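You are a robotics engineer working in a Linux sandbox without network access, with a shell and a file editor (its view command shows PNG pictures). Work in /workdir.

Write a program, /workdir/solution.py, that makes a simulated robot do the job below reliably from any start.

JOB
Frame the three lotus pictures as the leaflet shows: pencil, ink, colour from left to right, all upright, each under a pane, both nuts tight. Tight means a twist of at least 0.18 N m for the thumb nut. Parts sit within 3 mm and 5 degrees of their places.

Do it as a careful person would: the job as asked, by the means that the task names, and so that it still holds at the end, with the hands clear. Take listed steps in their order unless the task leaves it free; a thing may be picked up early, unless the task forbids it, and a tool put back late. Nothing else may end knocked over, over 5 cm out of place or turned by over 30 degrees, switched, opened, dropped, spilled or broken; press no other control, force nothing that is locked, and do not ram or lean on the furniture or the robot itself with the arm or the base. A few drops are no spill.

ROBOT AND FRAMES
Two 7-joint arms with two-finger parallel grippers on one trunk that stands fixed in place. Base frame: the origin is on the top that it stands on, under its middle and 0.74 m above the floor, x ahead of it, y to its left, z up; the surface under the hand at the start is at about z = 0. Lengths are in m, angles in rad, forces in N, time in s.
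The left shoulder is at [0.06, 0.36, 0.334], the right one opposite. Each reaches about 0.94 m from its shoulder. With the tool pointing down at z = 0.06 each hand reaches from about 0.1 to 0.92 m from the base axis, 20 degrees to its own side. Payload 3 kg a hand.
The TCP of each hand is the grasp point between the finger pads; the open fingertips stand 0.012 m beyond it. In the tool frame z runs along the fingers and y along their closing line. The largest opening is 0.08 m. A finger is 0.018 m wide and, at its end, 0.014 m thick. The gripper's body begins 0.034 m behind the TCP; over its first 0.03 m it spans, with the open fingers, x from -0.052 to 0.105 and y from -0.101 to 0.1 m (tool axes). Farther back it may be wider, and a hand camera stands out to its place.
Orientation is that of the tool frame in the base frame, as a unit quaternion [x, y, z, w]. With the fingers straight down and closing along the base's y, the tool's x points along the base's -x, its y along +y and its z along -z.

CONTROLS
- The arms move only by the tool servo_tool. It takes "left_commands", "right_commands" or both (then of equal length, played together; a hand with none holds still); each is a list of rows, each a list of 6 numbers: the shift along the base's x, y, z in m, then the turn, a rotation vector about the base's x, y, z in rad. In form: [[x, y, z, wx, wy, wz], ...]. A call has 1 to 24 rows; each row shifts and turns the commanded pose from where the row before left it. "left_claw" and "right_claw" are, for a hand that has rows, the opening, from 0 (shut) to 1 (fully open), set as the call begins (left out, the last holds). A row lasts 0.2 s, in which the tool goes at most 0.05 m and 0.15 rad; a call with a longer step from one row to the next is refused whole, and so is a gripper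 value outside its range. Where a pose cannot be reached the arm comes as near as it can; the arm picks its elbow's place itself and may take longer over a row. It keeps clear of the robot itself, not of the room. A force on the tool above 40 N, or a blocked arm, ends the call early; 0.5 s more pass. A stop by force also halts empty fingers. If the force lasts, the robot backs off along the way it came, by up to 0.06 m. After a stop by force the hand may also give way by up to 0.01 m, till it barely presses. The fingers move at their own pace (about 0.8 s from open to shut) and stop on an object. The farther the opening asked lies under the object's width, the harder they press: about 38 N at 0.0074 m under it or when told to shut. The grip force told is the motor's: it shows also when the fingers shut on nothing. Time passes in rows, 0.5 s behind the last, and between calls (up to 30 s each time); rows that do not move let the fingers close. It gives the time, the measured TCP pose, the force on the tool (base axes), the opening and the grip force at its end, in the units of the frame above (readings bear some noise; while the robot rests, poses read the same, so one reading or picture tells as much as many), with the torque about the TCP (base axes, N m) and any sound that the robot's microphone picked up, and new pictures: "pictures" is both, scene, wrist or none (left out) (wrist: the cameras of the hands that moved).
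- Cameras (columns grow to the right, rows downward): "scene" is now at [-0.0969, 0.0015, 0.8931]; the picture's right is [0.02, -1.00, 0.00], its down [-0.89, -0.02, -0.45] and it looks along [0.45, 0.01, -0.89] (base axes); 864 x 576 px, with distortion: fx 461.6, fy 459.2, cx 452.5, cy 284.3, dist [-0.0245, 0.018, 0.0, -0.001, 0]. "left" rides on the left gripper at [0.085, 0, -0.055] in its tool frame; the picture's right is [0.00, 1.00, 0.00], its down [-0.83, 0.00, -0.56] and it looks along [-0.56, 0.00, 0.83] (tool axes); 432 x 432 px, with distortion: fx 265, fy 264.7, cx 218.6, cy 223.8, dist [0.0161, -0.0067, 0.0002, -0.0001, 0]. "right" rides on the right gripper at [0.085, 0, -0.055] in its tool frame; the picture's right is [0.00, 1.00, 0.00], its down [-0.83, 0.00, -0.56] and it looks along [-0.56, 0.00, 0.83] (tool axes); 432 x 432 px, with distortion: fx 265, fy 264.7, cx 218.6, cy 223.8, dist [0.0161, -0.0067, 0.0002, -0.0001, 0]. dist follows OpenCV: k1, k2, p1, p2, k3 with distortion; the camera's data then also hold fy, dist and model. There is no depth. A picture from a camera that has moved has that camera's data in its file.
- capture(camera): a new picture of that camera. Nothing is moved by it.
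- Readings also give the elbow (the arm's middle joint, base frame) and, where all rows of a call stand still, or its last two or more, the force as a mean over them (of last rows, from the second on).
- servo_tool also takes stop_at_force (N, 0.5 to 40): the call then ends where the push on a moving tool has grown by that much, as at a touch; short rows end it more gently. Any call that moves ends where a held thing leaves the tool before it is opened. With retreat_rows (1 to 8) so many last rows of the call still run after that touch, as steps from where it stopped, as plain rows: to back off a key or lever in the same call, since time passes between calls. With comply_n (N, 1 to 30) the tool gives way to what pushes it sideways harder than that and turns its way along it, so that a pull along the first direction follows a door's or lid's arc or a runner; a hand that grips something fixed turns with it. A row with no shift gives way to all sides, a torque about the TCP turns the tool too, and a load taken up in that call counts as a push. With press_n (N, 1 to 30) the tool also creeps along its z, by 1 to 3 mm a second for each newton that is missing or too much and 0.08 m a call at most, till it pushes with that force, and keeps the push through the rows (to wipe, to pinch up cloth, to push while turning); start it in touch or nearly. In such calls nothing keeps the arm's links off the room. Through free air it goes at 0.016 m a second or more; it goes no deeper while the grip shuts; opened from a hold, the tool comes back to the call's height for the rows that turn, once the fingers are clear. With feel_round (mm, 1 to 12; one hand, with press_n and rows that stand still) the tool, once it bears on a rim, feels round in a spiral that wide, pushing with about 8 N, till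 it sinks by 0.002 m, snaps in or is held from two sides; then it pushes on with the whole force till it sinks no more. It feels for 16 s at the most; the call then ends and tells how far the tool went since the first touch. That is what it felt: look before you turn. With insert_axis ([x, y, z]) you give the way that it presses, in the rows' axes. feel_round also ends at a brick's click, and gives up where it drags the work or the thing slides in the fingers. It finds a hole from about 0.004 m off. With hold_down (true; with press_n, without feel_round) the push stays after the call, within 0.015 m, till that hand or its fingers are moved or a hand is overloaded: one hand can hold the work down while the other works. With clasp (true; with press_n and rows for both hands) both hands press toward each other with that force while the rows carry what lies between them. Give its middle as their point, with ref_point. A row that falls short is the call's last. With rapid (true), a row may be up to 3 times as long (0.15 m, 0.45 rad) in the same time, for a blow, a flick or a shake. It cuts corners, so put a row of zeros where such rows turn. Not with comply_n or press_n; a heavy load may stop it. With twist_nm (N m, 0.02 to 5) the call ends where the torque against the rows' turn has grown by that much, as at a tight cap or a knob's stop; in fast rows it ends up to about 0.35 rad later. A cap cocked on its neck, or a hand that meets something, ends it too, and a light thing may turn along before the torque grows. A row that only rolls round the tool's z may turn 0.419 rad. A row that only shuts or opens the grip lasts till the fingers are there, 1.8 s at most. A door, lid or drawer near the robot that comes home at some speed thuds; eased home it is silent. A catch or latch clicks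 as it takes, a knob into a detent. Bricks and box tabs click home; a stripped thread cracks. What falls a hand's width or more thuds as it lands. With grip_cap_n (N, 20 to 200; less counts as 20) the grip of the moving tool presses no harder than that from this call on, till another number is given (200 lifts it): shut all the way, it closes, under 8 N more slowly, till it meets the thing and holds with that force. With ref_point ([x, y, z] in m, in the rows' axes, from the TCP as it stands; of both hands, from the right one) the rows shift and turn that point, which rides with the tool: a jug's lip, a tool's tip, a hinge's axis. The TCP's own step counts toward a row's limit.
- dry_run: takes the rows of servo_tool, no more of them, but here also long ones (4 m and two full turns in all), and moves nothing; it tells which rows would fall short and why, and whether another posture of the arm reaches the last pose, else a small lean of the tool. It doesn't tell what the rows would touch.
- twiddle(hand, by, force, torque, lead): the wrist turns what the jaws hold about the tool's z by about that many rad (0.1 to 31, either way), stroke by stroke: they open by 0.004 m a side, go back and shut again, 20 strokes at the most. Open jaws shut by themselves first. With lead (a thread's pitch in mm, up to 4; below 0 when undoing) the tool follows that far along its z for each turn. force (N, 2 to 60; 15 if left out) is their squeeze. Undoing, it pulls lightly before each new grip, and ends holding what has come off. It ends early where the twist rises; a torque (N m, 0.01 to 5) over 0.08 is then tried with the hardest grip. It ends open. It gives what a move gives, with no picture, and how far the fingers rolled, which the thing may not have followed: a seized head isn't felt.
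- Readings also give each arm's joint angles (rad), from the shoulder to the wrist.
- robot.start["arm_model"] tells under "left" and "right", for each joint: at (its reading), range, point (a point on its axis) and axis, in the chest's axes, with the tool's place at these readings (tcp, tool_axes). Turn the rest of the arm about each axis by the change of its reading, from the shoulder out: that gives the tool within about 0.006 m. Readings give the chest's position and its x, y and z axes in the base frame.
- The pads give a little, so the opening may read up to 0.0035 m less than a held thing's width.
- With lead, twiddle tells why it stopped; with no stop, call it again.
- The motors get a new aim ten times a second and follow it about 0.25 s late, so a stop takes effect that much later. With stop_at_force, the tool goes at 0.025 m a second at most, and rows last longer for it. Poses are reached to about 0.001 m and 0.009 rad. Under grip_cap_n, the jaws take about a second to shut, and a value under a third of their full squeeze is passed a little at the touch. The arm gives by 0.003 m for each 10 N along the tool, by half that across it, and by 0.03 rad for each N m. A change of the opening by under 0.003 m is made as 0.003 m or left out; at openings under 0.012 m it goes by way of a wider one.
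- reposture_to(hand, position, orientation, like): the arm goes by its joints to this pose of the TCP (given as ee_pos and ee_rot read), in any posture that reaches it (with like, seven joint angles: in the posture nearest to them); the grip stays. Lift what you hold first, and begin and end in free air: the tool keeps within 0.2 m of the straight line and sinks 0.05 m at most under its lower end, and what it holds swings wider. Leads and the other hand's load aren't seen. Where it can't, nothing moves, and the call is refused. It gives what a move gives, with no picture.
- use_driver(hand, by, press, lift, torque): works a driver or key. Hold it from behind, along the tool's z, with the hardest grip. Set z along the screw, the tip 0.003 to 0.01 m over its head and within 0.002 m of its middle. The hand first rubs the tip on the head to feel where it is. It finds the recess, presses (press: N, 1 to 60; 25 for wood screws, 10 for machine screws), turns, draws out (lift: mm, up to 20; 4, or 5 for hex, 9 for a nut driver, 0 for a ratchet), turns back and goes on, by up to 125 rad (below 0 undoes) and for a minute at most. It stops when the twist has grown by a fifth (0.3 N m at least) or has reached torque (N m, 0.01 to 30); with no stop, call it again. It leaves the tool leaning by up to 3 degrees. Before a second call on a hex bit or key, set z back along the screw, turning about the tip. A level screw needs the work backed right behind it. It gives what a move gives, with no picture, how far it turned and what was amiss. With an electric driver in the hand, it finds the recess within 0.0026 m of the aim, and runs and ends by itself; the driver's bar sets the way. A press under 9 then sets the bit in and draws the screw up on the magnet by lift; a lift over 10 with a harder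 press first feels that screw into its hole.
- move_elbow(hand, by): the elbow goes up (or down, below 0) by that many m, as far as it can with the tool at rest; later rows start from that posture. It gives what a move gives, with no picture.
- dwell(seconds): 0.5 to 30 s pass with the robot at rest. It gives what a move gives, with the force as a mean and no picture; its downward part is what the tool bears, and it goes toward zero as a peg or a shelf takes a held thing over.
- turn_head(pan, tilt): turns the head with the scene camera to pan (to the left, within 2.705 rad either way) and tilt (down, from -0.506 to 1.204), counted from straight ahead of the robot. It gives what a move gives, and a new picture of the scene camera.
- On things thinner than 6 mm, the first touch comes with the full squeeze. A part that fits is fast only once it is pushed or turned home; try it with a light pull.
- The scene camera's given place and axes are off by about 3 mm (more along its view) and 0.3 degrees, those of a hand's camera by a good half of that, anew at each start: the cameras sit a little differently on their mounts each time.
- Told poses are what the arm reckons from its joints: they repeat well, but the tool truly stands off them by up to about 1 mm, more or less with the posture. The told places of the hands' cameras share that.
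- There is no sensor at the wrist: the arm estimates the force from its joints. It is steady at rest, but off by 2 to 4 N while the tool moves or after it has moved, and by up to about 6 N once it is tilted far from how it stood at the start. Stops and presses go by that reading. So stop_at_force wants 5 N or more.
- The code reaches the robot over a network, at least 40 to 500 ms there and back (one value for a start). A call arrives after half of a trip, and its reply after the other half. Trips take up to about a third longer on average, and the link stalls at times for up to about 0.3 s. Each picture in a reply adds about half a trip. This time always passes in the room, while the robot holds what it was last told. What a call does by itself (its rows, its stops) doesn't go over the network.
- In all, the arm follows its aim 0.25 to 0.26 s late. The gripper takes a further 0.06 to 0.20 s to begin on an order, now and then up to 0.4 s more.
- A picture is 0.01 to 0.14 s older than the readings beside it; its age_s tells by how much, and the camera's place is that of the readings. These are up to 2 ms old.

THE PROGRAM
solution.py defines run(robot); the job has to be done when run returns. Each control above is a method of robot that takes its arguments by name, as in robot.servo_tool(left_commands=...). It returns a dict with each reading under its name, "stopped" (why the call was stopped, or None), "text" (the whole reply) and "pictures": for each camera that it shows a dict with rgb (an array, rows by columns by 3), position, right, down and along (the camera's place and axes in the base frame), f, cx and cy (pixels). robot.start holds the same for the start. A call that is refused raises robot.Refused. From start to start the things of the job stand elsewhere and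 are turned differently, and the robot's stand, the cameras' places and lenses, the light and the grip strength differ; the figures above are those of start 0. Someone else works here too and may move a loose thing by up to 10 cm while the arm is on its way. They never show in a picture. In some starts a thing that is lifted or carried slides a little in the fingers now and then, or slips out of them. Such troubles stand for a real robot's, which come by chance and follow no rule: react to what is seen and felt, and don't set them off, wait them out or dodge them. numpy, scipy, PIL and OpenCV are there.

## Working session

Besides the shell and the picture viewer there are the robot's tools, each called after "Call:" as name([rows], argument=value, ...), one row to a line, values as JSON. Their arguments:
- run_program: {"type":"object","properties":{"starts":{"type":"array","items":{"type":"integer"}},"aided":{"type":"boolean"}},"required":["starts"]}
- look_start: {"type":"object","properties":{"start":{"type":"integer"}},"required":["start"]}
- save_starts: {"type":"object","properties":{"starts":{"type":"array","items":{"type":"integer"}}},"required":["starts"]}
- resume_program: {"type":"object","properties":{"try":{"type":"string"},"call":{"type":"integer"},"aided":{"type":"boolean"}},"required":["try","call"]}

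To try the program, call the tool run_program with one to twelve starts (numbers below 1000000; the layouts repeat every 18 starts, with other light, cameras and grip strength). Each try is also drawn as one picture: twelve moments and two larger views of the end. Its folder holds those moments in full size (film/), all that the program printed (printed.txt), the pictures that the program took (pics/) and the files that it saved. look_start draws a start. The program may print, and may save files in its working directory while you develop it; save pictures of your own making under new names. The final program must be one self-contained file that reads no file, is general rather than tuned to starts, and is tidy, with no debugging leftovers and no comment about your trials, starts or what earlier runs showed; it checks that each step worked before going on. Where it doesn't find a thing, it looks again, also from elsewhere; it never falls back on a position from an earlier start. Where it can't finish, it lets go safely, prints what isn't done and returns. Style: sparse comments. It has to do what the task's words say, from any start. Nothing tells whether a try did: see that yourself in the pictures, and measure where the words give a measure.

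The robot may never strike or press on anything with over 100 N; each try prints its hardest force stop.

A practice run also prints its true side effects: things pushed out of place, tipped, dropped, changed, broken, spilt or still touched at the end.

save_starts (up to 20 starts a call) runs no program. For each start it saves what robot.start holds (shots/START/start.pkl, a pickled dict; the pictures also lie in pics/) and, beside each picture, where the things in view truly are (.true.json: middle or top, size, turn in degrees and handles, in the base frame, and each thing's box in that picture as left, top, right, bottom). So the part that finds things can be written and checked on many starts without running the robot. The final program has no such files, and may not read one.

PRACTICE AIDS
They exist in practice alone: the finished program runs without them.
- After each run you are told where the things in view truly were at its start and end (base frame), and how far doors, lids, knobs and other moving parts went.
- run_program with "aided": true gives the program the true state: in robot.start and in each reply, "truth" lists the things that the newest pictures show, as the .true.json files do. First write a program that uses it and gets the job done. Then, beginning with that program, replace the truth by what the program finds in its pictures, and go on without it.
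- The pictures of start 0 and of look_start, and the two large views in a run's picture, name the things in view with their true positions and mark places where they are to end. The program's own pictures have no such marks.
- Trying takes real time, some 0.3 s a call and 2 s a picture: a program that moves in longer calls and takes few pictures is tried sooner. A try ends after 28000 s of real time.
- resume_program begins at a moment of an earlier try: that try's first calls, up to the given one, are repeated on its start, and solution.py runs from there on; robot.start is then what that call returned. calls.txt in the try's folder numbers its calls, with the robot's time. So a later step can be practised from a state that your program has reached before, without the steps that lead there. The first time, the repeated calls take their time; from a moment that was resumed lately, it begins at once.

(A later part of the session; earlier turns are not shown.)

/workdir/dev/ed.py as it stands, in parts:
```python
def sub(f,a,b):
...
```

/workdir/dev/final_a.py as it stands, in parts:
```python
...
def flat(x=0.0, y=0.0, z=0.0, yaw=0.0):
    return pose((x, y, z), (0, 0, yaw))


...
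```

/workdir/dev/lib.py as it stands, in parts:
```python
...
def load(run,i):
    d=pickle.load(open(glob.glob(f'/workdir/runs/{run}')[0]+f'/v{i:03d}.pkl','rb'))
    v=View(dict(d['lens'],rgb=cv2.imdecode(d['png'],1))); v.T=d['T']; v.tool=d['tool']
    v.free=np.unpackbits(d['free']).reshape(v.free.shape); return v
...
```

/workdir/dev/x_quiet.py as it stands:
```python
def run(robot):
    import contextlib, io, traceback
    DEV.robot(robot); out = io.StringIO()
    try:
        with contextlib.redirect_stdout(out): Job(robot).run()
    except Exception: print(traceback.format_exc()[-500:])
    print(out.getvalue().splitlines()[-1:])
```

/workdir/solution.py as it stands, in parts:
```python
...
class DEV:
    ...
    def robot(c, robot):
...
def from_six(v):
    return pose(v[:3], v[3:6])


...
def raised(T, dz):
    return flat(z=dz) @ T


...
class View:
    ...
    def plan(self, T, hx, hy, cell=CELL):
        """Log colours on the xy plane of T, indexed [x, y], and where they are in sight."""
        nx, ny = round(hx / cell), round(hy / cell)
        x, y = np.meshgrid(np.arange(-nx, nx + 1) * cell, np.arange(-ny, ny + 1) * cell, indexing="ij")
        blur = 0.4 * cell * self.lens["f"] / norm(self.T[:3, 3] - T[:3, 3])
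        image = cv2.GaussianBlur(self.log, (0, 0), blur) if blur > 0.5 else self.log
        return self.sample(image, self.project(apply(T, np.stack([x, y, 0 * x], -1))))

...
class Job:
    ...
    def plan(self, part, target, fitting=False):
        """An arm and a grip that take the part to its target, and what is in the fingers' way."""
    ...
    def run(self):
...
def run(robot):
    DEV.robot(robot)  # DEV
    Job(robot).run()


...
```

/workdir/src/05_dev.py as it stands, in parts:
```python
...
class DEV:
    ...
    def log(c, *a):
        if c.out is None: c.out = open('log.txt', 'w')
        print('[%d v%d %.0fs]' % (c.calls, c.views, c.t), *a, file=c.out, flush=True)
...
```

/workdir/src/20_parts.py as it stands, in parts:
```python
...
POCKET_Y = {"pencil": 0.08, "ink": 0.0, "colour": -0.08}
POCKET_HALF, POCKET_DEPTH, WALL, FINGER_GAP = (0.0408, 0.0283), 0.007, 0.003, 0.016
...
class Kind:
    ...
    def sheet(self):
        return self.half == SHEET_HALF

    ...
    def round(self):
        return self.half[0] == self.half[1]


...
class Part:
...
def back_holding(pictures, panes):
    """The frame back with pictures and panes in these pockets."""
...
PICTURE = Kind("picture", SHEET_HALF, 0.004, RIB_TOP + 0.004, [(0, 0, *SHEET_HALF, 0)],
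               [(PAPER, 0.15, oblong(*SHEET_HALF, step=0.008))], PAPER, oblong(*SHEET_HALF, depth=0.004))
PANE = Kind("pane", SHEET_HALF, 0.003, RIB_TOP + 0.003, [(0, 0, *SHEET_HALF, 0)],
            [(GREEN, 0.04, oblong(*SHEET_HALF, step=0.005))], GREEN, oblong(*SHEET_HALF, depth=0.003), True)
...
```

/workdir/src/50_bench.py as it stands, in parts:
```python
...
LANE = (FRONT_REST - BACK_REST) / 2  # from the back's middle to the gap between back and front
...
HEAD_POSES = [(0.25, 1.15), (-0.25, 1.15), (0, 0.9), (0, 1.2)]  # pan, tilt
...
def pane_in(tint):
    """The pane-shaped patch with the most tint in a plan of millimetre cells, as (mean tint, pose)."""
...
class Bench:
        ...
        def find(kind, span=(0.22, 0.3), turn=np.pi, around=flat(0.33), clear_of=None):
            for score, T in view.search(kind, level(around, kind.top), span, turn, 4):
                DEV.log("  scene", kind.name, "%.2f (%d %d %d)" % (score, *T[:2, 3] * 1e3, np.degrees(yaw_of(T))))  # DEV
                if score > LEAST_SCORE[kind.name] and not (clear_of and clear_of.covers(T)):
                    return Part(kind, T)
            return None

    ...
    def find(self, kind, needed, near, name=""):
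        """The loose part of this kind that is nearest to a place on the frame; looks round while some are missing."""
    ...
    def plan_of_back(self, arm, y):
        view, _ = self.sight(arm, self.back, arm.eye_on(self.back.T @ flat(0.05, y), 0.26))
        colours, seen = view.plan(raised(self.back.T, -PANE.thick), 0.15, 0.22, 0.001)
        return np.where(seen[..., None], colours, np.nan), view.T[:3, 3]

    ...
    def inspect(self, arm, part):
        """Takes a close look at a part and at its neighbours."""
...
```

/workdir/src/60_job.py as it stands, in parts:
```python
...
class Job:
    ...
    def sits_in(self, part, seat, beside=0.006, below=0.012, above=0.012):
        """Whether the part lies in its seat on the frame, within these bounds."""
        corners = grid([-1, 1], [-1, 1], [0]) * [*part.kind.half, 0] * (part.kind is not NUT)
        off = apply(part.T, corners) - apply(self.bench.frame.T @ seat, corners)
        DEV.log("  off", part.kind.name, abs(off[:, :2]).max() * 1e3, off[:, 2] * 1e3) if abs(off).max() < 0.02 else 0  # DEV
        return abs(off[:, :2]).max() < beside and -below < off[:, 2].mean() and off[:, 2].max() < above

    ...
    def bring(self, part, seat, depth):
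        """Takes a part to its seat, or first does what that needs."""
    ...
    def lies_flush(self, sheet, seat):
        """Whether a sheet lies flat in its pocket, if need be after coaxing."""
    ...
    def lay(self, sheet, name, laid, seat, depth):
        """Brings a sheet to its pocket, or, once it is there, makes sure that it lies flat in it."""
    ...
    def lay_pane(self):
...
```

```bash
cd /workdir && cat src/30_view.py; cat src/05_dev.py; grep -n -B12 -A12 "passed its limit" runs/064_start113/log.txt | cut -c1-220
```

```text
# ---------------------------------------------------------------- seeing

CELL = 0.002
RESTING = [0.005, 0.005, 2e-4, 1e-3, 1e-3, 0.05]  # spread of a pose that lies level at a known height
LEAST_SUPPORT, SURE_SUPPORT = 0.65, 0.85  # share of a part's edges that a picture bears out
PANE_TINT, PANE_OPACITY, PANE_COLOUR = 0.1, 0.22, (0.57, 0.68, 0.68)  # the colour is relative to paper


class View:
    """One picture with the pose of its camera."""

    def __init__(self, picture, mount_error=np.eye(4)):
        self.lens = picture
        self.rgb = picture["rgb"].astype(np.float32)
        self.log = np.log(self.rgb + 12)
        u, _, vt = np.linalg.svd(np.array([picture[k] for k in ("right", "down", "along")], float).T)
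        self.told = pose(picture["position"])
        self.told[:3, :3] = u @ vt
        self.T, self.tool = self.told @ mount_error, None
        self.free = np.zeros(self.rgb.shape[:2], np.uint8)
        self.free[2:-2, 2:-2] = 1

    @cached_property
    def tint(self):
        """Green over red. Burnt-out wood counts like the brightest wood that is not."""
        tint, red = self.log @ np.float32(GREEN), self.rgb[..., 0]
        bright = tint[(red > 235) & (red < 250)]
        return np.where(red < 250, tint, np.minimum(tint, np.percentile(bright, 30))) if bright.size else tint

    def project(self, points):
        lens = self.lens
        q = (np.asarray(points, float) - self.T[:3, 3]) @ self.T[:3, :3]
        depth = np.maximum(q[..., 2], 1e-3)
        x, y = q[..., 0] / depth, q[..., 1] / depth
        r = np.minimum(x * x + y * y, 2.5)
        k1, k2, p1, p2, k3 = lens.get("dist", np.zeros(5))
        gain = 1 + r * (k1 + r * (k2 + r * k3))
        u = x * gain + 2 * p1 * x * y + p2 * (r + 2 * x * x)
        v = y * gain + 2 * p2 * x * y + p1 * (r + 2 * y * y)
        return np.stack([lens["f"] * u + lens["cx"], lens.get("fy", lens["f"]) * v + lens["cy"]], -1)

    def hide(self, points):
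        pixels = np.clip(self.project(points), -3000, 3000).round().astype(np.int32)
        cv2.fillConvexPoly(self.free, cv2.convexHull(pixels), 0)

    def sample(self, image, pixels):
        pixels = pixels.astype(np.float32)
        return (cv2.remap(image, pixels, None, cv2.INTER_LINEAR, borderMode=cv2.BORDER_REPLICATE),
                cv2.remap(self.free, pixels, None, cv2.INTER_NEAREST) > 0)

    def plan(self, T, hx, hy, cell=CELL):
        """Log colours on the xy plane of T, indexed [x, y], and where they are in sight."""
        nx, ny = round(hx / cell), round(hy / cell)
        x, y = np.meshgrid(np.arange(-nx, nx + 1) * cell, np.arange(-ny, ny + 1) * cell, indexing="ij")
        blur = 0.4 * cell * self.lens["f"] / norm(self.T[:3, 3] - T[:3, 3])
        image = cv2.GaussianBlur(self.log, (0, 0), blur) if blur > 0.5 else self.log
        return self.sample(image, self.project(apply(T, np.stack([x, y, 0 * x], -1))))

    def search(self, kind, around, span, turn=np.pi, count=1):
        """Best matches of a part in the plane of a pose and within span of it, as (score, pose)."""
        radius = norm(kind.half)
        pad = int(radius / CELL) + 8
        colours, seen = self.plan(around, span[0] + pad * CELL, span[1] + pad * CELL)
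        seen = cv2.erode(seen.astype(np.float32), np.ones((3, 3), np.uint8))
        nx, ny = seen.shape[0] - 2 * pad, seen.shape[1] - 2 * pad
        sight = apply(inv(around), self.T[:3, 3])
        layers = []
        for weights, contrast, edges in kind.rough:
            gx, gy = np.gradient(cv2.GaussianBlur(colours @ np.float32(weights), (0, 0), 0.8))
            scale = seen / np.sqrt(gx * gx + gy * gy + (contrast / 3) ** 2)
            layers.append((gx * scale, gy * scale, edges))
        step = min(0.004 / radius, 0.1)
        n = 0 if kind.round else int(np.ceil(min(turn, np.pi / 2) / step))
        best, best_yaw = np.full((nx, ny), -1, np.float32), np.zeros((nx, ny))
        total = sum(len(edges) for _, _, edges in layers)
        for yaw in np.arange(-n, n + 1) * step:
            R = flat(yaw=yaw)[:2, :2]
            score, weight = np.zeros((2, nx, ny), np.float32)
            for gx, gy, edges in layers:
                spots = edges[:, :2] @ R.T - edges[:, 2:3] * sight[:2] / sight[2]
                cells = np.clip(np.round(spots / CELL).astype(int) + pad, 0, 2 * pad)
                for (i, j), (a, b) in zip(cells.tolist(), (edges[:, 6:8] @ R.T * edges[:, 9:10]).tolist()):
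                    window = np.s_[i:i + nx, j:j + ny]
                    score -= a * gx[window] + b * gy[window]
                    weight += seen[window]
            score /= np.maximum(weight, 0.6 * total)
            best_yaw[score > best] = yaw
            best = np.maximum(best, score)
        found, r = [], int(min(kind.half) / CELL)
        for _ in range(count):
            i, j = np.unravel_index(best.argmax(), best.shape)
            place = flat((i - nx // 2) * CELL, (j - ny // 2) * CELL, 0, best_yaw[i, j])
            found.append((float(best[i, j]), around @ place))
            best[max(0, i - r):i + r + 1, max(0, j - r):j + r + 1] = -1
        return found

    def find_edges(self, kind, T, reach):
        """Where the picture shows each edge piece, within reach pixels of where T puts it."""
        def pixel(points):
            return self.project(apply(T, points))

        edges = kind.edges
        points = edges[:, :3].copy()
        at = pixel(points)
        along = pixel(points + edges[:, 3:6]) - at
        normal = along[:, ::-1] * [1, -1] / (norm(along, axis=1)[:, None] + 1e-9)
        normal *= np.sign(((pixel(points + 1e-3 * edges[:, 6:9]) - at) * normal).sum(1))[:, None]
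        lower = points - edges[:, 10:11] * [0, 0, 1]
        side = ((pixel(lower) - at) * normal).sum(1)
        merged = (side > 0) & ((side < 2) | kind.solid)
        points[merged] += (lower - points)[merged] * (1 if kind.solid else 0.5)
        at = pixel(points)
        offsets = np.arange(-reach - 2, reach + 2.1, 0.5)
        probes = (at[:, None, None] + np.linspace(-0.85, 0.85, 9)[:, None, None] * along[:, None, None]
                  + offsets[:, None] * normal[:, None, None])
        image = self.tint if kind is PANE else self.rgb @ np.float32(kind.colour)
        values, free = self.sample(image, probes.reshape(len(at), -1, 2))
        seen = free.all(1) & ((side <= 0) | merged | (side > 2 * reach))
        profile = values.reshape(len(at), 9, -1).mean(1)
        slope = -2 * edges[:, 9:10] * gaussian_filter1d(profile, 2 if kind is PANE else 1.2, order=1, mode="nearest")
        before, here, after = slope[:, 3:-5], slope[:, 4:-4], slope[:, 5:-3]
        usual = max(np.median(here[seen].max(1)), 1e-6) if seen.any() else 1.0
        merit = np.minimum(here / usual, 1) - 0.25 * (offsets[4:-4] / reach) ** 2
        merit[(here <= before) | (here < after) | (here < 0.3 * usual)] = -1
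        pick = np.arange(len(at)), merit.argmax(1)
        a, b, c = before[pick], here[pick], after[pick]
        shift = offsets[4:-4][pick[1]] + 0.25 * (a - c) / np.minimum(a - 2 * b + c, -1e-9)
        found = seen & (merit[pick] > 0)
        return (points[found], (at + normal * shift[:, None])[found], normal[found]), found, seen

    def misfit(self, T, marks):
        points, at, normal = marks
        return ((self.project(apply(T, points)) - at) * normal).sum(1)

    def fit(self, kind, guess, spread, reaches):
        """Pose that lays the part's edges on those of the picture; spread weighs the guess."""
        T, trust = guess, 1 / np.array(spread) ** 2
        for reach in reaches:
            marks, found, seen = self.find_edges(kind, T, reach)
            for i in range(5):
                error = self.misfit(T, marks)
                J = np.stack([self.misfit(T @ from_six(e), marks) - error for e in np.eye(6) * 1e-5], 1) * 1e5
                weight = 2 / (1 + (error / max(0.8, reach * 0.6 ** i)) ** 2) ** 2
                pull = J.T @ (weight * error) + trust * six(inv(guess) @ T)
                T = T @ from_six(-np.linalg.solve(J.T @ (J * weight[:, None]) + np.diag(trust), pull))
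        close = np.abs(self.misfit(T, marks)) < 1
        facing = kind.edges[:, 6:8] ** 2
        support = facing[found][close].sum(0) / np.maximum(facing[seen].sum(0), 6)
        return Fit(kind, T, float(support.min()), tuple(m[close] for m in marks))

    def best_fit(self, kind, guess, spread, *plans):
        return max((self.fit(kind, guess, spread, reaches) for reaches in plans), key=lambda fit: fit.support)

    def refit(self, kind, T):
        """Fit of a level part that lies within a few millimetres of T."""
        best, steps = Fit(kind, T, 0.0, ()), np.arange(-2, 3) * 0.003
        for shift in sorted(grid(steps, steps, [0]), key=norm):
            fit = self.best_fit(kind, T @ pose(shift), RESTING, (4, 2, 2), (10, 6, 4, 2, 2))
            best = fit if fit.support > best.support else best
            if best.support > 0.8:
                break
        return best

    def fit_load(self, kind, hold):
        """Fit of a part in the fingers, where it may have slid or tipped."""
        if kind is FRONT:
            guesses = [self.tool @ pose(w=tilt) @ hold for tilt in grid([0, 0.07, -0.07], [0, 0.09, -0.09], [0])]
            fits = [self.fit(kind, T, [0.005, 0.002, 0.005, 0.1, 0.1, 0.02], (12, 7, 4, 2, 2)) for T in guesses]
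            return max(fits, key=lambda fit: len(fit.marks[0]))
        spread = [0.005, 0.005, 0.002, 1e-4, 1e-4, 1e-4] if kind is NUT else [0.005, 0.002, 0.002, 0.02, 0.1, 0.02]
        return self.best_fit(kind, self.tool @ hold, spread, (4, 2, 2), (20, 12, 7, 4, 2, 2))

    def guesses(self, kind, T, span):
        """Poses to start a fit from: as known, then nearby, then higher, lower and tilted."""
        yield T
        sight = T[:3, 3] - self.T[:3, 3]
        slopes = (0.4, 0.8) if kind.round else (0.2, 0.45)
        tilts = [(0, 0, 0)] + [(s * np.sin(a), s * np.cos(a), 0) for s in slopes for a in np.arange(8) * np.pi / 4]
        for tilt in tilts:
            for z in kind.top + np.array([0, 0.012, -0.008, 0.028]):
                around = flat(*(sight * (z - T[2, 3]) / sight[2])) @ level(T) @ pose(w=tilt)
                score, match = self.search(kind, around, (span, span), 0.25)[0]
                if score > 0.4:
                    yield match

    def locate(self, part, board, span=0.02, surely_there=False):
        """Fit of a part that rests near its known pose, or None."""
        def merit(fit):
            return fit.support - 5 * max(0, apart(fit.T, part.T) - 0.02)

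        kind, best = part.kind, None
        turn = 1e-4 if kind.round else 0.1
        for guess in self.guesses(kind, part.T, span):
            fit = self.best_fit(kind, guess, [0.01, 0.01, 0.01, 0.15, 0.15, turn], (2, 2, 2), (6, 4, 2, 2))
            least = 0.52 if kind.nut and apart(fit.T, part.T) < 0.0015 else LEAST_SUPPORT  # brass glares
            if fit.support < least or part.name and self.read_picture(fit.T)[0] != part.name:
                continue
            sunk = kind.sheet and board.depth(apply(fit.T, footprint(kind)), -0.015).max() > 0.006
            if not sunk and not self.burnt_out(kind, fit.T) and (surely_there or self.plausible(kind, fit.T, 0.16)):
                best = max(best or fit, fit, key=merit)
                if merit(best) > SURE_SUPPORT:
                    break
        DEV.log("   best", kind.name, best and six(best.T) * 1e3, best and round(best.support, 2)) if not best or best.support < 0.85 else 0  # DEV
        if not best and self.burnt_out(kind, part.T):
            return Fit(kind, part.T, LEAST_SUPPORT / 2, ())  # this picture cannot tell; the grip will
        if not best or tilt_of(best.T) * max(kind.half) > 0.0015:
            return best
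        floor, underside = BOARD_TOP * board.covers(best.T), best.T[2, 3] - kind.thick
        underside, doubt = (max(underside, floor), 0.004) if kind.nut else (underside, 0.002)
        for ground in (floor, RIB_TOP, BACK.top - POCKET_DEPTH, BACK.top, CLOSED_TOP):
            if abs(underside - ground) < doubt:
                return self.fit(kind, level(best.T, ground + kind.thick), [*RESTING[:5], turn], (3, 2, 2))
        return best

    def locate_nut(self, T, board, span):
        """Fit of a nut near T, whichever way up it lies."""
        fit = self.locate(Part(NUT, T), board, span)
        if fit and self.shows_collar(fit.T):
            return self.locate(Part(NUT_ON_HEAD, fit.T), board)
        if fit and fit.support > SURE_SUPPORT:
            return fit
        score, T = max((self.search(NUT_ON_RIM, flat(*T[:2, 3], ground + NUT_ON_RIM.thick, yaw), (span, span))[0]
                        for ground in (BOARD_TOP, CLOSED_TOP) for yaw in (0, np.pi)), key=lambda match: match[0])
        return Fit(NUT_ON_RIM, T, score, ()) if score > 0.8 else fit

    def shows_collar(self, T):
        """Whether the nut at T has its collar on top, which shades the face round it."""
        rings = [circle(radius, 36)[:, :3] for radius in (0.0067, 0.0091)]
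        (inner, outer), _ = self.sample(self.log.mean(2), self.project(apply(T, rings)))
        return np.median(inner - outer) > 0.06

    def burnt_out(self, kind, T):
        """Whether the light on a pane at T is too bright for its whole outline to show."""
        inside = apply(T, PANE.edges[None, :, :3] - 0.002 * PANE.edges[:, 6:9])
        return kind is PANE and (self.sample(self.rgb, self.project(inside))[0][..., 0] > 246).mean() > 0.2

    def plausible(self, kind, T, leeway=0.0):
        """No part lies in the table, a pane only tints what is behind it, and paper stands out."""
        if kind.sheet:
            steps = np.array([-0.006, -0.0045, -0.003, 0.003, 0.0045, 0.006])[:, None, None]
            pixels = self.project(apply(T, kind.edges[:, :3] + steps * kind.edges[:, 6:9]))
            values, free = self.sample(np.dstack([self.tint, self.log @ np.float32([LIGHT, PAPER]).T]), pixels)
            tint, light, paper = (values[:3].mean(0) - values[3:].mean(0))[free.all(0)].T
            tests = (abs(tint - PANE_TINT) < 0.065) & (light > -0.25) & (light < 0.4), paper > 0.4
            tinted, pale = np.sum(tests, 1) / max(len(tint), 1)
            if not (tinted > 0.8 - leeway if kind is PANE else tinted < 0.5 < pale + leeway):
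                return False
        return T[2, 3] > kind.thick - 0.005

    def read_picture(self, T):
        """Which lotus picture lies at T, and its pose with x toward the sun."""
        colours, seen = self.plan(T, 0.035, 0.023, 0.001)
        grey = np.exp(colours.mean(2))
        paper = cv2.morphologyEx(cv2.GaussianBlur(grey, (0, 0), 0.8), cv2.MORPH_CLOSE, np.ones((9, 9)))
        lines = (1 - grey / paper) * seen
        if lines[50:, 33:].sum() > lines[:21, :14].sum():
            T = T @ flat(yaw=np.pi)
        hue, ink = (colours @ np.float32(BLUE))[seen].std(), lines[seen].mean()
        self.debug = hue, ink, lines[50:, 33:].mean(), lines[:21, :14].mean()  # DEV
        return "colour" if hue > 0.2 else "ink" if ink > 0.034 else "pencil", T


@dataclass
class Fit:
    kind: Kind
    T: np.ndarray
    support: float
    marks: tuple
import pickle, time
import numpy as np
np.set_printoptions(precision=2, suppress=True, linewidth=200)
class DEV:
    calls = 0; views = 0; truth = {}; out = None; t = 0
    @classmethod
    def log(c, *a):
        if c.out is None: c.out = open('log.txt', 'w')
        print('[%d v%d %.0fs]' % (c.calls, c.views, c.t), *a, file=c.out, flush=True)
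    @classmethod
    def note(c, control, args, r):
        c.calls += 1; c.t = r.get('time_s', c.t)
        extra = [l for l in r['text'].split('\n') if not l.startswith(('left_', 'right_', 'time', 'chest', 'head', 'left joints', 'right joints'))]
        if control == 'servo_tool' and not r.get('stopped') and len(' '.join(e for e in extra if 'so far' not in e)) > 30 and 'press_n' not in args:
            h = 'left' if 'left_commands' in args else 'right'
            c.log('    TEXT', extra, r[h + '_ee_pos'], r[h + '_joint angles'])
        if r.get('stopped') or control not in ('servo_tool', 'capture') or 'press_n' in args:
            h = args.get('hand') or ('left' if 'left_commands' in args else 'right')
            c.log('   ', control, h, np.array(r[h + '_ee_pos']) * 1e3, 'F', r[h + '_ft_force'], np.round(r[h + ('_joint angles' if control == 'reposture_to' else '_ft_torque')], 2), 'w', r[h + '_width'], (r.get('stopped') or '')[:150])
            if extra and (control != 'servo_tool' or 'press_n' in args): c.log('     ', extra)
        for h in ('left', 'right'):
            if h + '_elbow' in r and abs(r[h + '_elbow'][1]) > 0.45: c.log('ELBOW', h, r[h + '_elbow'], r[h + '_joint angles'])
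    @classmethod
    def keep(c, v):
        c.views += 1
        pickle.dump(dict(lens={k: x for k, x in v.lens.items() if k != 'rgb'}, png=cv2.imencode('.png', v.lens['rgb'])[1], T=v.T, free=np.packbits(v.free), tool=getattr(v, 'tool', None)), open('v%03d.pkl' % c.views, 'wb'))
    rng = np.random.default_rng(); DROP = {}; SPOIL = {}; left = None; drops = 0; MOST = 6
    @classmethod
    def picture(c, im): cv2.imwrite('d%03d.png' % c.views, np.clip(im, 0, 255).astype(np.uint8)[::-1, ::-1])
    @classmethod
    def spoil(c, goal, kind, attempt):
        if attempt or kind.name not in c.SPOIL: return goal
        a = c.rng.uniform(0, 6.3); d = c.SPOIL[kind.name] * np.array([np.cos(a), np.sin(a)])
        c.log('  SPOIL', d * 1e3); return flat(*d) @ goal
    measure = staticmethod(lambda p: abs(p[:, 1])); OFF = 0.035
    ZONE = {}; job = None; zone = None; ROWS = (4, 34)
    @classmethod
    def lifted(c, arm):
        c.arm = arm; c.left = c.zone = None; k = arm.load.kind.name; key = (k, len(c.job.steps_left()))
        if c.drops >= c.MOST or c.seen[key] >= c.EACH: return
        if k in c.ZONE and not c.job.bench.back.covers(arm.load.T, c.OFF): c.zone = c.rng.uniform(*c.ZONE[k]); c.seen[key] += 1
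        elif c.rng.random() < c.DROP.get(k, 0): c.left = int(c.rng.integers(*c.ROWS)); c.seen[key] += 1
    import collections; seen = collections.Counter(); EACH = 1
    @classmethod
    def robot(c, robot):
        plain = robot.servo_tool
        def servo_tool(**a):
            if c.left is None and c.zone is None or not c.arm.load or c.arm.side + '_commands' not in a: return plain(**a)
            h = c.arm.side; rows = a[h + '_commands']
            if c.zone is not None:
                p = (c.arm.tool @ c.arm.hold)[:3, 3] + np.cumsum([[0] * 6] + rows, 0)[:, :3]
                y = c.measure(apply(inv(c.job.bench.frame.T), p)); i = int(np.argmax(y < c.zone))
                if i == 0: return plain(**a)
                rows = rows[:i - 1] + [(np.array(rows[i - 1]) * (y[i - 1] - c.zone) / (y[i - 1] - y[i])).tolist()]
            elif len(rows) < c.left or 'stop_at_force' in a:
                c.left -= len(rows); c.left = None if 'stop_at_force' in a else c.left
                return plain(**a)
            else: rows = rows[:c.left]
            plain(**dict(a, **{h + '_commands': rows})); c.left = c.zone = None; c.drops += 1
            plain(**{h + '_commands': [[0] * 6], h + '_claw': (c.arm.grip.width + 0.012) / 0.08})
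            r = plain(**{h + '_commands': [[0] * 6]}); c.calls += 3
            c.log('DROPPED', c.arm.load.kind.name, apply(inv(c.job.bench.back.T), r[h + '_ee_pos']) * 1e3)
            r = plain(**{h + '_commands': a[h + '_commands'][len(rows):len(rows) + 2] or [[0] * 6]})
            return dict(r, stopped='dev drop')
        robot.servo_tool = servo_tool
46-[66 v17 91s] BRING picture pencil left
47-[68 v18 93s]   sight left picture [391.84 244.18  19.09  -0.    -0.06 -33.46] moved [ 0.16 -0.17  0.02  0.   -0.05 -0.77] 1.00
48-[71 v18 99s]   at grip [-0.27  0.13 -0.59] [ -2.78   0.    11.   500.     0.  ] 0.068 0.0
49-[72 v18 101s]   shut 539 20.8
50-[76 v19 106s]   hold [ 0.02  0.68  0.28 -0.23  4.87  0.19] 1.00 30
51-[76 v19 106s]   frame again [ 0.22  0.37 -0.03  0.19  0.07  0.06] 1.00 34
52-[79 v19 111s]    hop [-0.37  0.56 -0.48  0.18  1.5   2.89] 0.69
53-[81 v19 114s]    hop [-0.27  0.06  0.22  0.18  1.5   2.89] 0.36
54-[83 v19 116s]    hop [-0.27  0.36 -0.18  1.03 -4.81 -1.49] 0.43
55-[85 v19 118s]    hop [-0.17 -0.54  0.02  1.03 -4.81 -1.49] 0.59
56-[87 v19 121s]    hop [-0.07 -0.04 -0.28 -2.67  5.92 -0.5 ] 0.15
57-[88 v19 123s]   seated picture [-0.23 -0.26  1.28 -0.71 -5.88  3.42]
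58:[89 v19 124s]     servo_tool left [254.1 114.4  35.3] F [-0.1, -0.2, 1.5] [ 0.09 -0.06  0.05] w 0.0563 stopped in row 1 (left hand): the force on the tool passed its limit at 40 N (the readings are from after the stop
59-[92 v19 127s]     reposture_to left [286.6 113.9 125. ] F [0.2, -1.3, 0.1] [0.24 0.   0.46 2.66 0.4  0.91 0.38] w 0.0561 
60-[92 v19 127s]       ['stops so far: 1, the hardest at 40 N']
61-[94 v20 129s]   sight left picture [257.67 114.51  24.    -0.    -0.01 -32.84] moved [ 0.68  0.35 -1.3   0.72  5.86 -5.88] 1.00
62-[94 v20 129s]   off picture 0.5269093149786186 [-0.08 -0.08 -0.07 -0.07]
63-[97 v20 137s]     servo_tool left [286.3 114.4  39.3] F [0.1, -0.9, 1.6] [0.05 0.02 0.14] w 0.02 stopped in row 13 (left hand): the force on the tool changed by as much as was asked; the commanded pose now lies on the
64-[101 v20 144s]     servo_tool left [230.6 115.6  39. ] F [0.6, -0.5, 1.8] [ 0.15 -0.13 -0.06] w 0.02 stopped in row 14 (left hand): the force on the tool changed by as much as was asked; the commanded pose now lies on
65-[103 v20 146s]   proud [ 0.2 -0.1]
66-[103 v20 146s] LAID pencil picture
67-[105 v20 149s]     reposture_to left [296.  353.2 119.5] F [0.5, -1.1, -0.5] [-0.   -0.18  0.03  2.9   0.02  0.92  0.  ] w 0.02 
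68-[105 v20 149s]       ['stops so far: 1, the hardest at 40 N']
69-[107 v21 151s]   sight left picture [265.34 353.51  19.07  -0.    -0.02 -32.42] moved [-0.67  0.34  0.07 -0.   -0.02 -4.56] 1.00
70-[107 v21 151s] BRING picture ink left
```

```bash
cd /workdir && awk -F'[][ ]' '$2>=385 && $2<=520' runs/064_start114/log.txt | grep -v "hop\|reposture_to\|stops so far" | cut -c1-330 | head -90
```

```text
[386 v54 615s]   at grip [-0.    0.51 -0.61] [  -0.     0.     1.6   -0.  -785.4] 0.036 0.0
[387 v54 616s]   shut 237 20.3
[390 v55 620s]   hold [-0.17  1.19  0.31  0.   -0.   -0.  ] 1.00 32
[390 v55 620s]   frame again [ 0.87  0.54  0.13  1.33  0.38 -0.45] 1.00 41
[394 v55 626s]     servo_tool left [271.6  57.6  63.2] F [1.1, 0.4, -0.4] [-0.24  0.06 -0.12] w 0.0237 stopped in row 2 (left hand): the force on the tool changed by as much as was asked; the commanded pose now lies on the row's line, as far along as th
[395 v55 627s]   seated nut [ 0.57  0.06  6.43 -0.78 -1.86  0.5 ]
[396 v55 630s]     servo_tool left [271.   57.9  57.3] F [2.5, 0.9, 0.8] [-0.17  0.23  0.  ] w 0.0237 stopped in row 4 (left hand): it sank and bears again, or is held from two sides; the commanded pose is now the measured one
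[396 v55 630s]       ['the left tool went since the first touch: [-0.0006, 0.0004, -0.0062]', 'stopped in row 4 (left hand): it sank and bears again, or is held from two sides; the commanded pose is now the measured one']
[402 v56 638s]   sight left nut [270.9   57.45  57.24  -8.42 -45.39   7.66] moved [  0.06  -1.11   0.72  -4.86 -42.47   0.13] 1.00
[402 v56 638s]   off nut 0.49608806398879907 [0.82 0.82 0.82 0.82]
[404 v57 640s]   sight left nut [270.87  58.08  56.5   -5.54 -13.32   7.47] moved [ -0.03   0.63  -0.74  -5.49 -13.34  -0.  ] 0.86
[406 v57 648s]   at grip [ 0.06 -0.19 -0.4 ] [-0.   0.   1.6 -0.   0. ] 0.036 0.0
[407 v57 678s]     twiddle left [271.6  58.9  56.5] F [0.9, 0.0, 0.0] [-0.19  0.2   0.02] w 0.0378 
[407 v57 678s]       ['fingers rolled: 10.001', 'strokes: 4']
[413 v58 688s]   sight left front [ 245.66  -71.     49.38  -79.69    0.03 -194.25] moved [ -26.32    4.04   11.97  -79.73    0.06 -200.57] 0.99
[413 v58 688s] SETBACK the front does not lie flat
[421 v59 696s]   sight left nut [ 271.8    58.41   55.75  -67.12  -29.41 -193.1 ] moved [  0.56  -0.96   0.86   9.64 -30.4    2.34] 1.00
[421 v59 696s]   off nut 0.9555623341162347 [0.86 0.86 0.86 0.86]
[423 v60 698s]    best nut [ 272.38   58.49   54.64    5.53  -15.51 -195.61] 0.81
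[423 v60 698s]   sight left nut [ 272.38   58.49   54.64    5.53  -15.51 -195.61] moved [  0.58   0.08  -1.11   3.99 -15.95  -1.29] 0.81
[425 v60 706s]   at grip [-0.45 -0.18 -0.84] [-0.   0.   1.6 -0.   0. ] 0.036 0.0
[426 v60 752s]     twiddle left [270.9  59.   62.1] F [0.3, 0.5, -1.4] [-0.22 -0.03 -0.03] w 0.0252 it has come off its thread and is still held
[426 v60 752s]       ['fingers rolled: -11.17', 'strokes: 5', 'stopped: it has come off its thread and is still held']
[426 v60 752s] UNDO
[429 v60 762s]     servo_tool left [345.3 129.3  21.9] F [-0.1, 0.2, 0.8] [-0.15 -0.03  0.02] w 0.0252 stopped in row 20 (left hand): the force on the tool changed by as much as was asked; the commanded pose now lies on the row's line, as far along as t
[435 v61 772s]   sight left front [ 244.87  -69.8    49.4   -79.98    1.03 -188.54] moved [-0.79  1.21  0.02 -0.18  1.25  5.67] 0.99
[439 v62 776s]    best nut None None
[443 v63 780s]    best nut None None
[447 v64 784s]   sight left front [ 245.05  -69.71   49.57  -79.61    0.73 -188.17] moved [ 0.18  0.08  0.17  0.35 -0.32  0.38] 0.99
[447 v64 784s] BRING front  left
[447 v64 784s] ASIDE front
[451 v65 787s]   sight left front [ 245.05  -69.81   49.56  -79.43   -1.71 -188.37] moved [-0.01 -0.1  -0.01 -0.05 -2.45 -0.11] 0.98
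[453 v66 790s]   sight left front [ 245.03  -69.45   49.53  -79.61    0.4  -188.45] moved [-0.01  0.36 -0.03  0.03  2.11 -0.16] 0.99
[456 v66 799s]   at grip [-0.7   0.24 -0.05] [  7.26  40.     6.45 300.     0.  ] 0.046 0.0
[457 v66 800s]   shut 327 23.4
[460 v66 811s]     servo_tool left [444.9 -29.8  31.7] F [1.0, 0.1, 3.1] [ 0.16  0.05 -0.11] w 0.0327 stopped in row 23 (left hand): the force on the tool changed by as much as was asked; the commanded pose now lies on the row's line, as far along as t
[466 v67 818s]   sight left front [436.95 -70.16  25.27  -0.29  -0.32   3.97] moved [-0.24 -0.03  0.04  0.36 -3.37  3.76] 1.00
[470 v68 822s]   sight left back [ 252.96  -71.41   27.09    0.24   -0.04 -124.  ] moved [ 8.08 -1.61  0.09  0.23 -0.06 64.9 ] 0.91
[473 v68 830s]     servo_tool left [291.4   4.1  42. ] F [-0.2, -0.2, 2.3] [ 0.03  0.07 -0.13] w 0.0201 stopped in row 15 (left hand): the force on the tool changed by as much as was asked; the commanded pose now lies on the row's line, as far along as t
[478 v68 838s]     servo_tool left [235.9  11.8  41.9] F [-0.1, -2.1, 1.3] [ 0.32 -0.03 -0.07] w 0.0201 stopped in row 14 (left hand): the force on the tool changed by as much as was asked; the commanded pose now lies on the row's line, as far along as t
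[481 v68 842s]   proud [-0.6 -0.7]
[485 v68 849s]     servo_tool left [281.1 -75.   42. ] F [-1.2, -0.1, 2.7] [ 0.07 -0.17  0.02] w 0.0204 stopped in row 14 (left hand): the force on the tool changed by as much as was asked; the commanded pose now lies on the row's line, as far along as t
[490 v68 857s]     servo_tool left [226.4 -68.2  42. ] F [-0.3, -1.4, 2.5] [ 0.16  0.01 -0.16] w 0.0204 stopped in row 14 (left hand): the force on the tool changed by as much as was asked; the commanded pose now lies on the row's line, as far along as t
[493 v68 861s]   proud [-0.6 -0.6]
[499 v68 875s]     servo_tool right [ 271.3 -154.    44.3] F [2.2, 0.4, 1.4] [-0.06  0.12  0.08] w 0.0201 stopped in row 12 (right hand): the force on the tool changed by as much as was asked; the commanded pose now lies on the row's line, as far along as 
[504 v68 882s]     servo_tool right [ 216.5 -147.8   45.6] F [-0.1, -0.4, -0.7] [-0.08 -0.12  0.04] w 0.0201 stopped in row 9 (right hand): the force on the tool changed by as much as was asked; the commanded pose now lies on the row's line, as far along as t
[506 v68 885s]   proud [1.2 3.3]
[509 v68 891s] COAX left
[519 v68 913s]     servo_tool left [ 191.8 -144.1   41.2] F [-0.2, 0.2, 0.8] [ 0.01  0.16 -0.18] w 0.0246 stopped in row 11 (left hand): the force on the tool changed by as much as was asked; the commanded pose now lies on the row's line, as far along as t
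```

```bash
cd /workdir && grep calibrate runs/064_start114/log.txt; grep -n "BRING pane\|LAID" runs/064_start114/log.txt | head -20; cat dev/lib.py; cat dev/ed.py; cat build.py
```

```text
[25 v7 38s] calibrate right [ -2.58  -0.26   1.91  -1.73   0.27   0.01 270.21 -69.74  27.01  -0.15  -0.58   7.03] res 0.31
[44 v13 69s] calibrate left [ -1.14  -1.15  -2.13  -1.27   1.04  -0.63 270.   -69.63  27.01  -2.68  -1.82   5.12] res 0.33
85:[116 v22 185s] LAID pencil picture
103:[150 v26 239s] LAID ink picture
121:[186 v30 296s] LAID colour picture
125:[193 v31 307s] BRING pane  right
141:[225 v34 358s] LAID pencil pane
144:[229 v35 363s] BRING pane  right
161:[264 v38 417s] LAID ink pane
164:[268 v39 422s] BRING pane  right
182:[305 v42 481s] LAID colour pane
import glob, json, pickle, time
exec('\n\n'.join(open(f).read() for f in sorted(glob.glob('/workdir/src/[0-9]*.py'))))
np.set_printoptions(precision=2, suppress=True, linewidth=200)
NAMES = {'frame back': BACK, 'frame front': FRONT, 'pencil picture': PICTURE, 'ink picture': PICTURE, 'colour picture': PICTURE, 'acrylic pane': PANE, 'thumb nut': NUT, 'framing board': BOARD}
def draw(v,k,f,r=45,sc=5,edges=None,img=None):
    c=v.project(f.T[:3,3]).round().astype(int)
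    im=cv2.copyMakeBorder((v.rgb if img is None else img).clip(0,255).astype(np.uint8),*[r+300]*4,0)[c[1]+300:c[1]+300+2*r,c[0]+300:c[0]+300+2*r]
    im=cv2.resize(im,None,fx=sc,fy=sc,interpolation=cv2.INTER_CUBIC)
    for P,col in ((v.project(apply(f.T,(k.edges if edges is None else edges)[:,:3])),(255,0,0)),(f.marks[1],(0,255,255))):
        for p in P: cv2.circle(im,tuple(((p-c+r+.5)*sc-.5).round().astype(int)),1,col,-1)
    return im[::-1,::-1,::-1]
def load(run,i):
    d=pickle.load(open(glob.glob(f'/workdir/runs/{run}')[0]+f'/v{i:03d}.pkl','rb'))
    v=View(dict(d['lens'],rgb=cv2.imdecode(d['png'],1))); v.T=d['T']; v.tool=d['tool']
    v.free=np.unpackbits(d['free']).reshape(v.free.shape); return v
def full(v,*fits,sc=2,img=None):
    im=cv2.resize((v.rgb if img is None else img).clip(0,255).astype(np.uint8),None,fx=sc,fy=sc,interpolation=cv2.INTER_CUBIC)
    for k,f in fits:
        for P,col in ((v.project(apply(f.T,k.edges[:,:3])),(255,0,0)),(f.marks[1],(0,255,255))):
            for p in P: cv2.circle(im,tuple(((p+.5)*sc-.5).round().astype(int)),1,col,-1)
    return im[::-1,::-1,::-1]
def sheet(ims,cols,name='a'):
    ims=list(ims)+[0*ims[0]]*(-len(ims)%cols)
    cv2.imwrite(f'/workdir/pics/{name}.png',np.vstack([np.hstack(ims[i:i+cols]) for i in range(0,len(ims),cols)]))
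DEV.log=lambda *a:print(*a)
def crop(run,i,p,r=54,size=432):
    v=load(run,i); c=v.project(p).round().astype(int)
    im=cv2.copyMakeBorder(v.rgb.astype(np.uint8),*[300]*4,0)[c[1]+300-r:c[1]+300+r,c[0]+300-r:c[0]+300+r]
    return cv2.resize(im,(size,size),interpolation=cv2.INTER_CUBIC)[::-1,::-1,::-1]
def sub(f,a,b):
    f='/workdir/src/'+{'dev':'05_dev','head':'10_head','parts':'20_parts','view':'30_view','arm':'40_arm','bench':'50_bench','job':'60_job'}[f]+'.py'
    s=open(f).read()
    if isinstance(a,tuple):
        assert s.count(a[0])==1,(f,a,s.count(a[0])); i=s.index(a[0]); j=s.index(a[1],i) if a[1] else len(s); s=s[:i]+b+s[j:]
    else:
        assert s.count(a)==1,(f,a,s.count(a)); s=s.replace(a,b)
    open(f,'w').write(s)
import glob,sys
final='final' in sys.argv
fs=[f for f in sorted(glob.glob('/workdir/src/[0-9]*.py')) if not(final and 'dev' in f)]+[a for a in sys.argv[1:] if a.endswith('.py')]
s='\n\n'.join(open(f).read() for f in fs)
if final: s=''.join(l for l in s.splitlines(True) if not l.rstrip().endswith('# DEV'))
open('/workdir/solution.py','w').write(s); compile(s,'solution.py','exec'); print(len(s.splitlines()),'lines')
```

```bash
cd /workdir && cp -r src src_old10 && cd dev && python - <<'E'
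from ed import sub
sub('bench', "        self.watch, self.head_poses = None, cycle(HEAD_POSES)\n", "        self.watch, self.watches, self.head_poses = None, {}, cycle(HEAD_POSES)\n")
sub('bench', "    def arms_for(self, T):\n", '''    def mark_laid(self, sheet, name):
        (self.panes if sheet.kind is PANE else self.pictures).append(name)
        self.loose.remove(sheet)
        self.back.kind, self.watches[name], self.watch = back_holding(self.pictures, self.panes), self.watch, None

    def mark_loose(self, pane, name):
        self.panes.remove(name)
        self.loose.append(pane)
        self.back.kind, self.watch = back_holding(self.pictures, self.panes), self.watches[name]

    def arms_for(self, T):
''')
sub('bench', "self.plan_of_back(arm, y)[0], self.back.T\n", "self.plan_of_back(arm, y)[0], self.back.T, set(self.panes)\n")
sub('bench', "arm, y, before, back_then = self.watch", "arm, y, before, back_then, panes_then = self.watch")
sub('bench', "        tint, place = pane_in(", '''        for column in (220 + round(1000 * POCKET_Y[name]) for name in set(self.panes) - panes_then):
            share[110:191, column - 27:column + 28] -= 1
        tint, place = pane_in(''')
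sub('job', ("    def lay(self, sheet, name, laid, seat, depth):", "    def lay_pane(self):"), '''    def lay(self, sheet, name, seat, depth):
        """Brings a sheet to its pocket, or, once it is there, makes sure that it lies flat in it."""
        if self.sits_in(sheet, seat):
            if self.lies_flush(sheet, seat):
                DEV.log("LAID", name, sheet.kind.name)  # DEV
                return self.bench.mark_laid(sheet, name)
            self.inspect(sheet)
        self.bring(sheet, seat, depth)

    def lay_picture(self, name):
        picture = self.bench.find(PICTURE, 1, flat(LANE), name)
        self.inspect(picture)
        self.lay(picture, name, flat(0, POCKET_Y[name], -PANE.thick), POCKET_DEPTH)

''')
sub('job', "self.lay(pane, name, bench.panes, seats[name], PANE.thick)", "self.lay(pane, name, seats[name], PANE.thick)")
sub('job', ("            for pocket in (flat(y=y) for y in POCKET_Y.values()):", "        self.front_tried = True\n"), '''            for name, y in POCKET_Y.items():
                pane = Part(PANE, bench.back.T @ flat(y=y))
                if not self.lies_flush(pane, flat(y=y)):
                    return bench.mark_loose(pane, name)
''')
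E
cd .. && python build.py dev/x_quiet.py
```

```text
1595 lines
```

```bash
cd /workdir && sed -n '125,128p;144,147p;162,167p' runs/064_start114/log.txt | cut -c1-200
```

```text
[193 v31 307s] BRING pane  right
[195 v31 310s]     reposture_to right [ 342.6 -131.   196.4] F [1.3, 1.9, -1.4] [ 0.5  -0.08  0.07  2.52  0.28  1.16  0.38] w 0.0801 
[197 v32 311s]   sight right back [269.47 -71.51  27.04   0.15  -0.     7.66] moved [-0.33 -0.33  0.06 -0.09  0.02  1.55] 0.99
[199 v33 314s]   sight right pane [ 400.6  -284.67   17.74   -0.01    0.16    7.46] moved [ 0.38  0.45 -0.12 -0.    0.1  -2.55] 1.00
[229 v35 363s] BRING pane  right
[231 v35 366s]     reposture_to right [ 344.1 -131.4  196.5] F [0.1, 0.9, -1.3] [ 0.43 -0.08  0.14  2.52  0.28  1.16  0.38] w 0.0798 
[233 v36 367s]   sight right back [269.79 -71.46  27.07   0.13   0.02   7.21] moved [-1.24  0.36  0.05  0.19 -0.04 -0.26] 0.97
[235 v37 370s]   sight right pane [ 270.38 -284.79   17.87   -0.01    0.04    6.2 ] moved [-0.11  0.57  0.01  0.    0.   -1.56] 1.00
[266 v38 420s]     reposture_to right [ 300.5 -391.2  117.6] F [0.2, 2.4, 0.0] [-0.07 -0.15 -0.04  2.88 -0.07  0.92 -0.05] w 0.0201 
[268 v39 422s]   sight right pane [ 270.06 -390.21   17.85   -0.      0.04    4.24] moved [-1.34  0.   -0.15 -0.    0.04  2.6 ] 1.00
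[268 v39 422s] BRING pane  right
[270 v39 425s]     reposture_to right [ 343.7 -131.5  196. ] F [0.6, -0.3, 1.0] [ 0.47 -0.08  0.09  2.52  0.28  1.16  0.38] w 0.0798 
[272 v40 427s]   sight right back [269.98 -71.59  27.02   0.18  -0.01   6.97] moved [-0.55  0.3  -0.17  0.16 -0.05 -0.2 ] 0.99
[274 v41 430s]   sight right pane [ 270.69 -390.14   17.72   -0.02    0.16    7.28] moved [ 0.63  0.07 -0.13 -0.02  0.12  3.04] 1.00
```

```bash
cd /workdir/dev && python - <<'E'
from lib import *
import base64, zlib
v=load('064_start114',32); B=from_six(np.array([269.47,-71.51,27.04,0.15,0,7.66])/1e3)
c,s=v.plan(raised(B,-PANE.thick),0.15,0.22,0.001); p=np.where(s[...,None],c,np.nan).astype(np.float16)
open('x_114.py','w').write('''def run(robot):
    import base64, zlib
    DEV.robot(robot)
    robot.start['pictures'] = {c: robot.capture(camera=c)['pictures'][c] for c in ('left', 'right')}
    job = Job(robot); b = job.bench; b.pictures = list(POCKET_Y); b.panes = list(POCKET_Y); job.room_made = job.front_tried = True
    for arm in job.arms: arm.mount_error, arm.calibrated = from_six(np.array({'right': [-2.58,-0.26,1.91,-1.73,0.27,0.01], 'left': [-1.14,-1.15,-2.13,-1.27,1.04,-0.63]}[arm.side])/1e3), True
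    p = np.frombuffer(zlib.decompress(base64.b64decode(%r)), np.float16).reshape(%r).astype(np.float32)
    b.watches = {n: (job.arms[1], -0.06, p, from_six(np.array([269.47,-71.51,27.04,0.15,0,7.66])/1e3), set()) for n in POCKET_Y}
    job.run()
''' % (base64.b64encode(zlib.compress(p.tobytes())), p.shape))
E
cd .. && python build.py dev/x_114.py; ls -la solution.py
```

```text
1597 lines
-rw-r--r-- 1 agent agent 572308 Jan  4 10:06 solution.py
```

Call:
resume_program(try="064_start114", call=466)

```text
start 114: the program ran to its end; ended at 1766 s after 397 calls; force stops 0; side effects: none; picture: runs/065_start114/film.png
truly, at the start (base frame, m): frame back middle [0.27, -0.07, 0.029], turned -90.0 degrees; pencil picture middle [0.4, 0.145, 0.017], turned -90.0 degrees; acrylic pane middle [0.4, -0.285, 0.017], turned -90.0 degrees; ink picture middle [0.27, 0.25, 0.017], turned -90.0 degrees; acrylic pane middle [0.27, -0.39, 0.017], turned -90.0 degrees; colour picture middle [0.27, 0.145, 0.017], turned -90.0 degrees; acrylic pane middle [0.27, -0.285, 0.017], turned -90.0 degrees; frame front middle [0.435, -0.07, 0.02], turned -90.0 degrees; thumb nut middle [0.313, 0.337, 0.011], turned 26.0 degrees; thumb nut middle [0.408, -0.36, 0.015], turned 71.0 degrees; framing leaflet middle [0.625, -0.07, 0.133], turned -90.0 degrees; framing board middle [0.355, -0.07, 0.008], turned -90.0 degrees
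truly, at the end (base frame, m): frame back middle [0.264, -0.077, 0.029], turned -96.0 degrees; pencil picture middle [0.272, 0.002, 0.022], turned -96.0 degrees; acrylic pane middle [0.272, 0.002, 0.026], turned -96.0 degrees; ink picture middle [0.264, -0.078, 0.022], turned -96.0 degrees; acrylic pane middle [0.256, -0.158, 0.026], turned -96.0 degrees; colour picture middle [0.255, -0.158, 0.022], turned -96.0 degrees; acrylic pane middle [0.264, -0.078, 0.026], turned -96.0 degrees; frame front middle [0.264, -0.078, 0.032], turned -96.0 degrees; thumb nut middle [0.278, 0.054, 0.044], turned -17.0 degrees; thumb nut middle [0.25, -0.209, 0.044], turned 30.0 degrees
The pictures are framed.
```

```bash
cd /workdir && grep -E "SETBACK|LAID|BRING|ASIDE|COAX|tint|spotted|proud|TIGHT|STARTED|LEVER" runs/065_start114/log.txt | cut -c1-150; python build.py final && awk 'length>120' solution.py; grep -nE "DEV|debug|pickle|truth|open\(" solution.py; python -m pyflakes solution.py 2>&1 | head
```

```text
[32 v4 864s]   proud [-0.7 -0.8]
[44 v4 883s]   proud [-0.9 -0.5]
[58 v4 909s]   proud [1.6 3.1]
[61 v4 915s] COAX left
[104 v5 990s]   proud [-2.9  2.4]
[108 v6 994s]   tint 0.941 [-17. -81.   0.   0.   0.   0.]
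[108 v6 994s]   spotted [-16.51 -80.86   1.75   0.    52.98  -0.  ]
[108 v6 994s] BRING pane  right
[108 v6 994s] ASIDE pane
[112 v7 1000s]   tint 0.927 [-16. -81.   0.   0.   0.   0.]
[112 v7 1000s]   spotted [-15.54 -80.85   1.61   0.    48.91  -0.  ]
[125 v8 1027s] BRING pane  right
[160 v11 1081s]   proud [-0.4 -0.5]
[160 v11 1081s] LAID colour pane
[182 v13 1117s]   proud [-0.6 -0.7]
[194 v13 1136s]   proud [-0.8 -0.6]
[208 v13 1164s]   proud [-0.5 -0.7]
[208 v13 1164s] BRING front  left
[246 v18 1223s] BRING nut  left
[278 v23 1307s] STARTED 0.132
[285 v24 1317s] BRING nut  None
[285 v24 1317s] ASIDE nut
[303 v27 1350s] BRING nut  left
[369 v35 1616s] TIGHT -0.132
[392 v39 1761s] TIGHT 0.132
1482 lines
python3.13: No module named pyflakes
```

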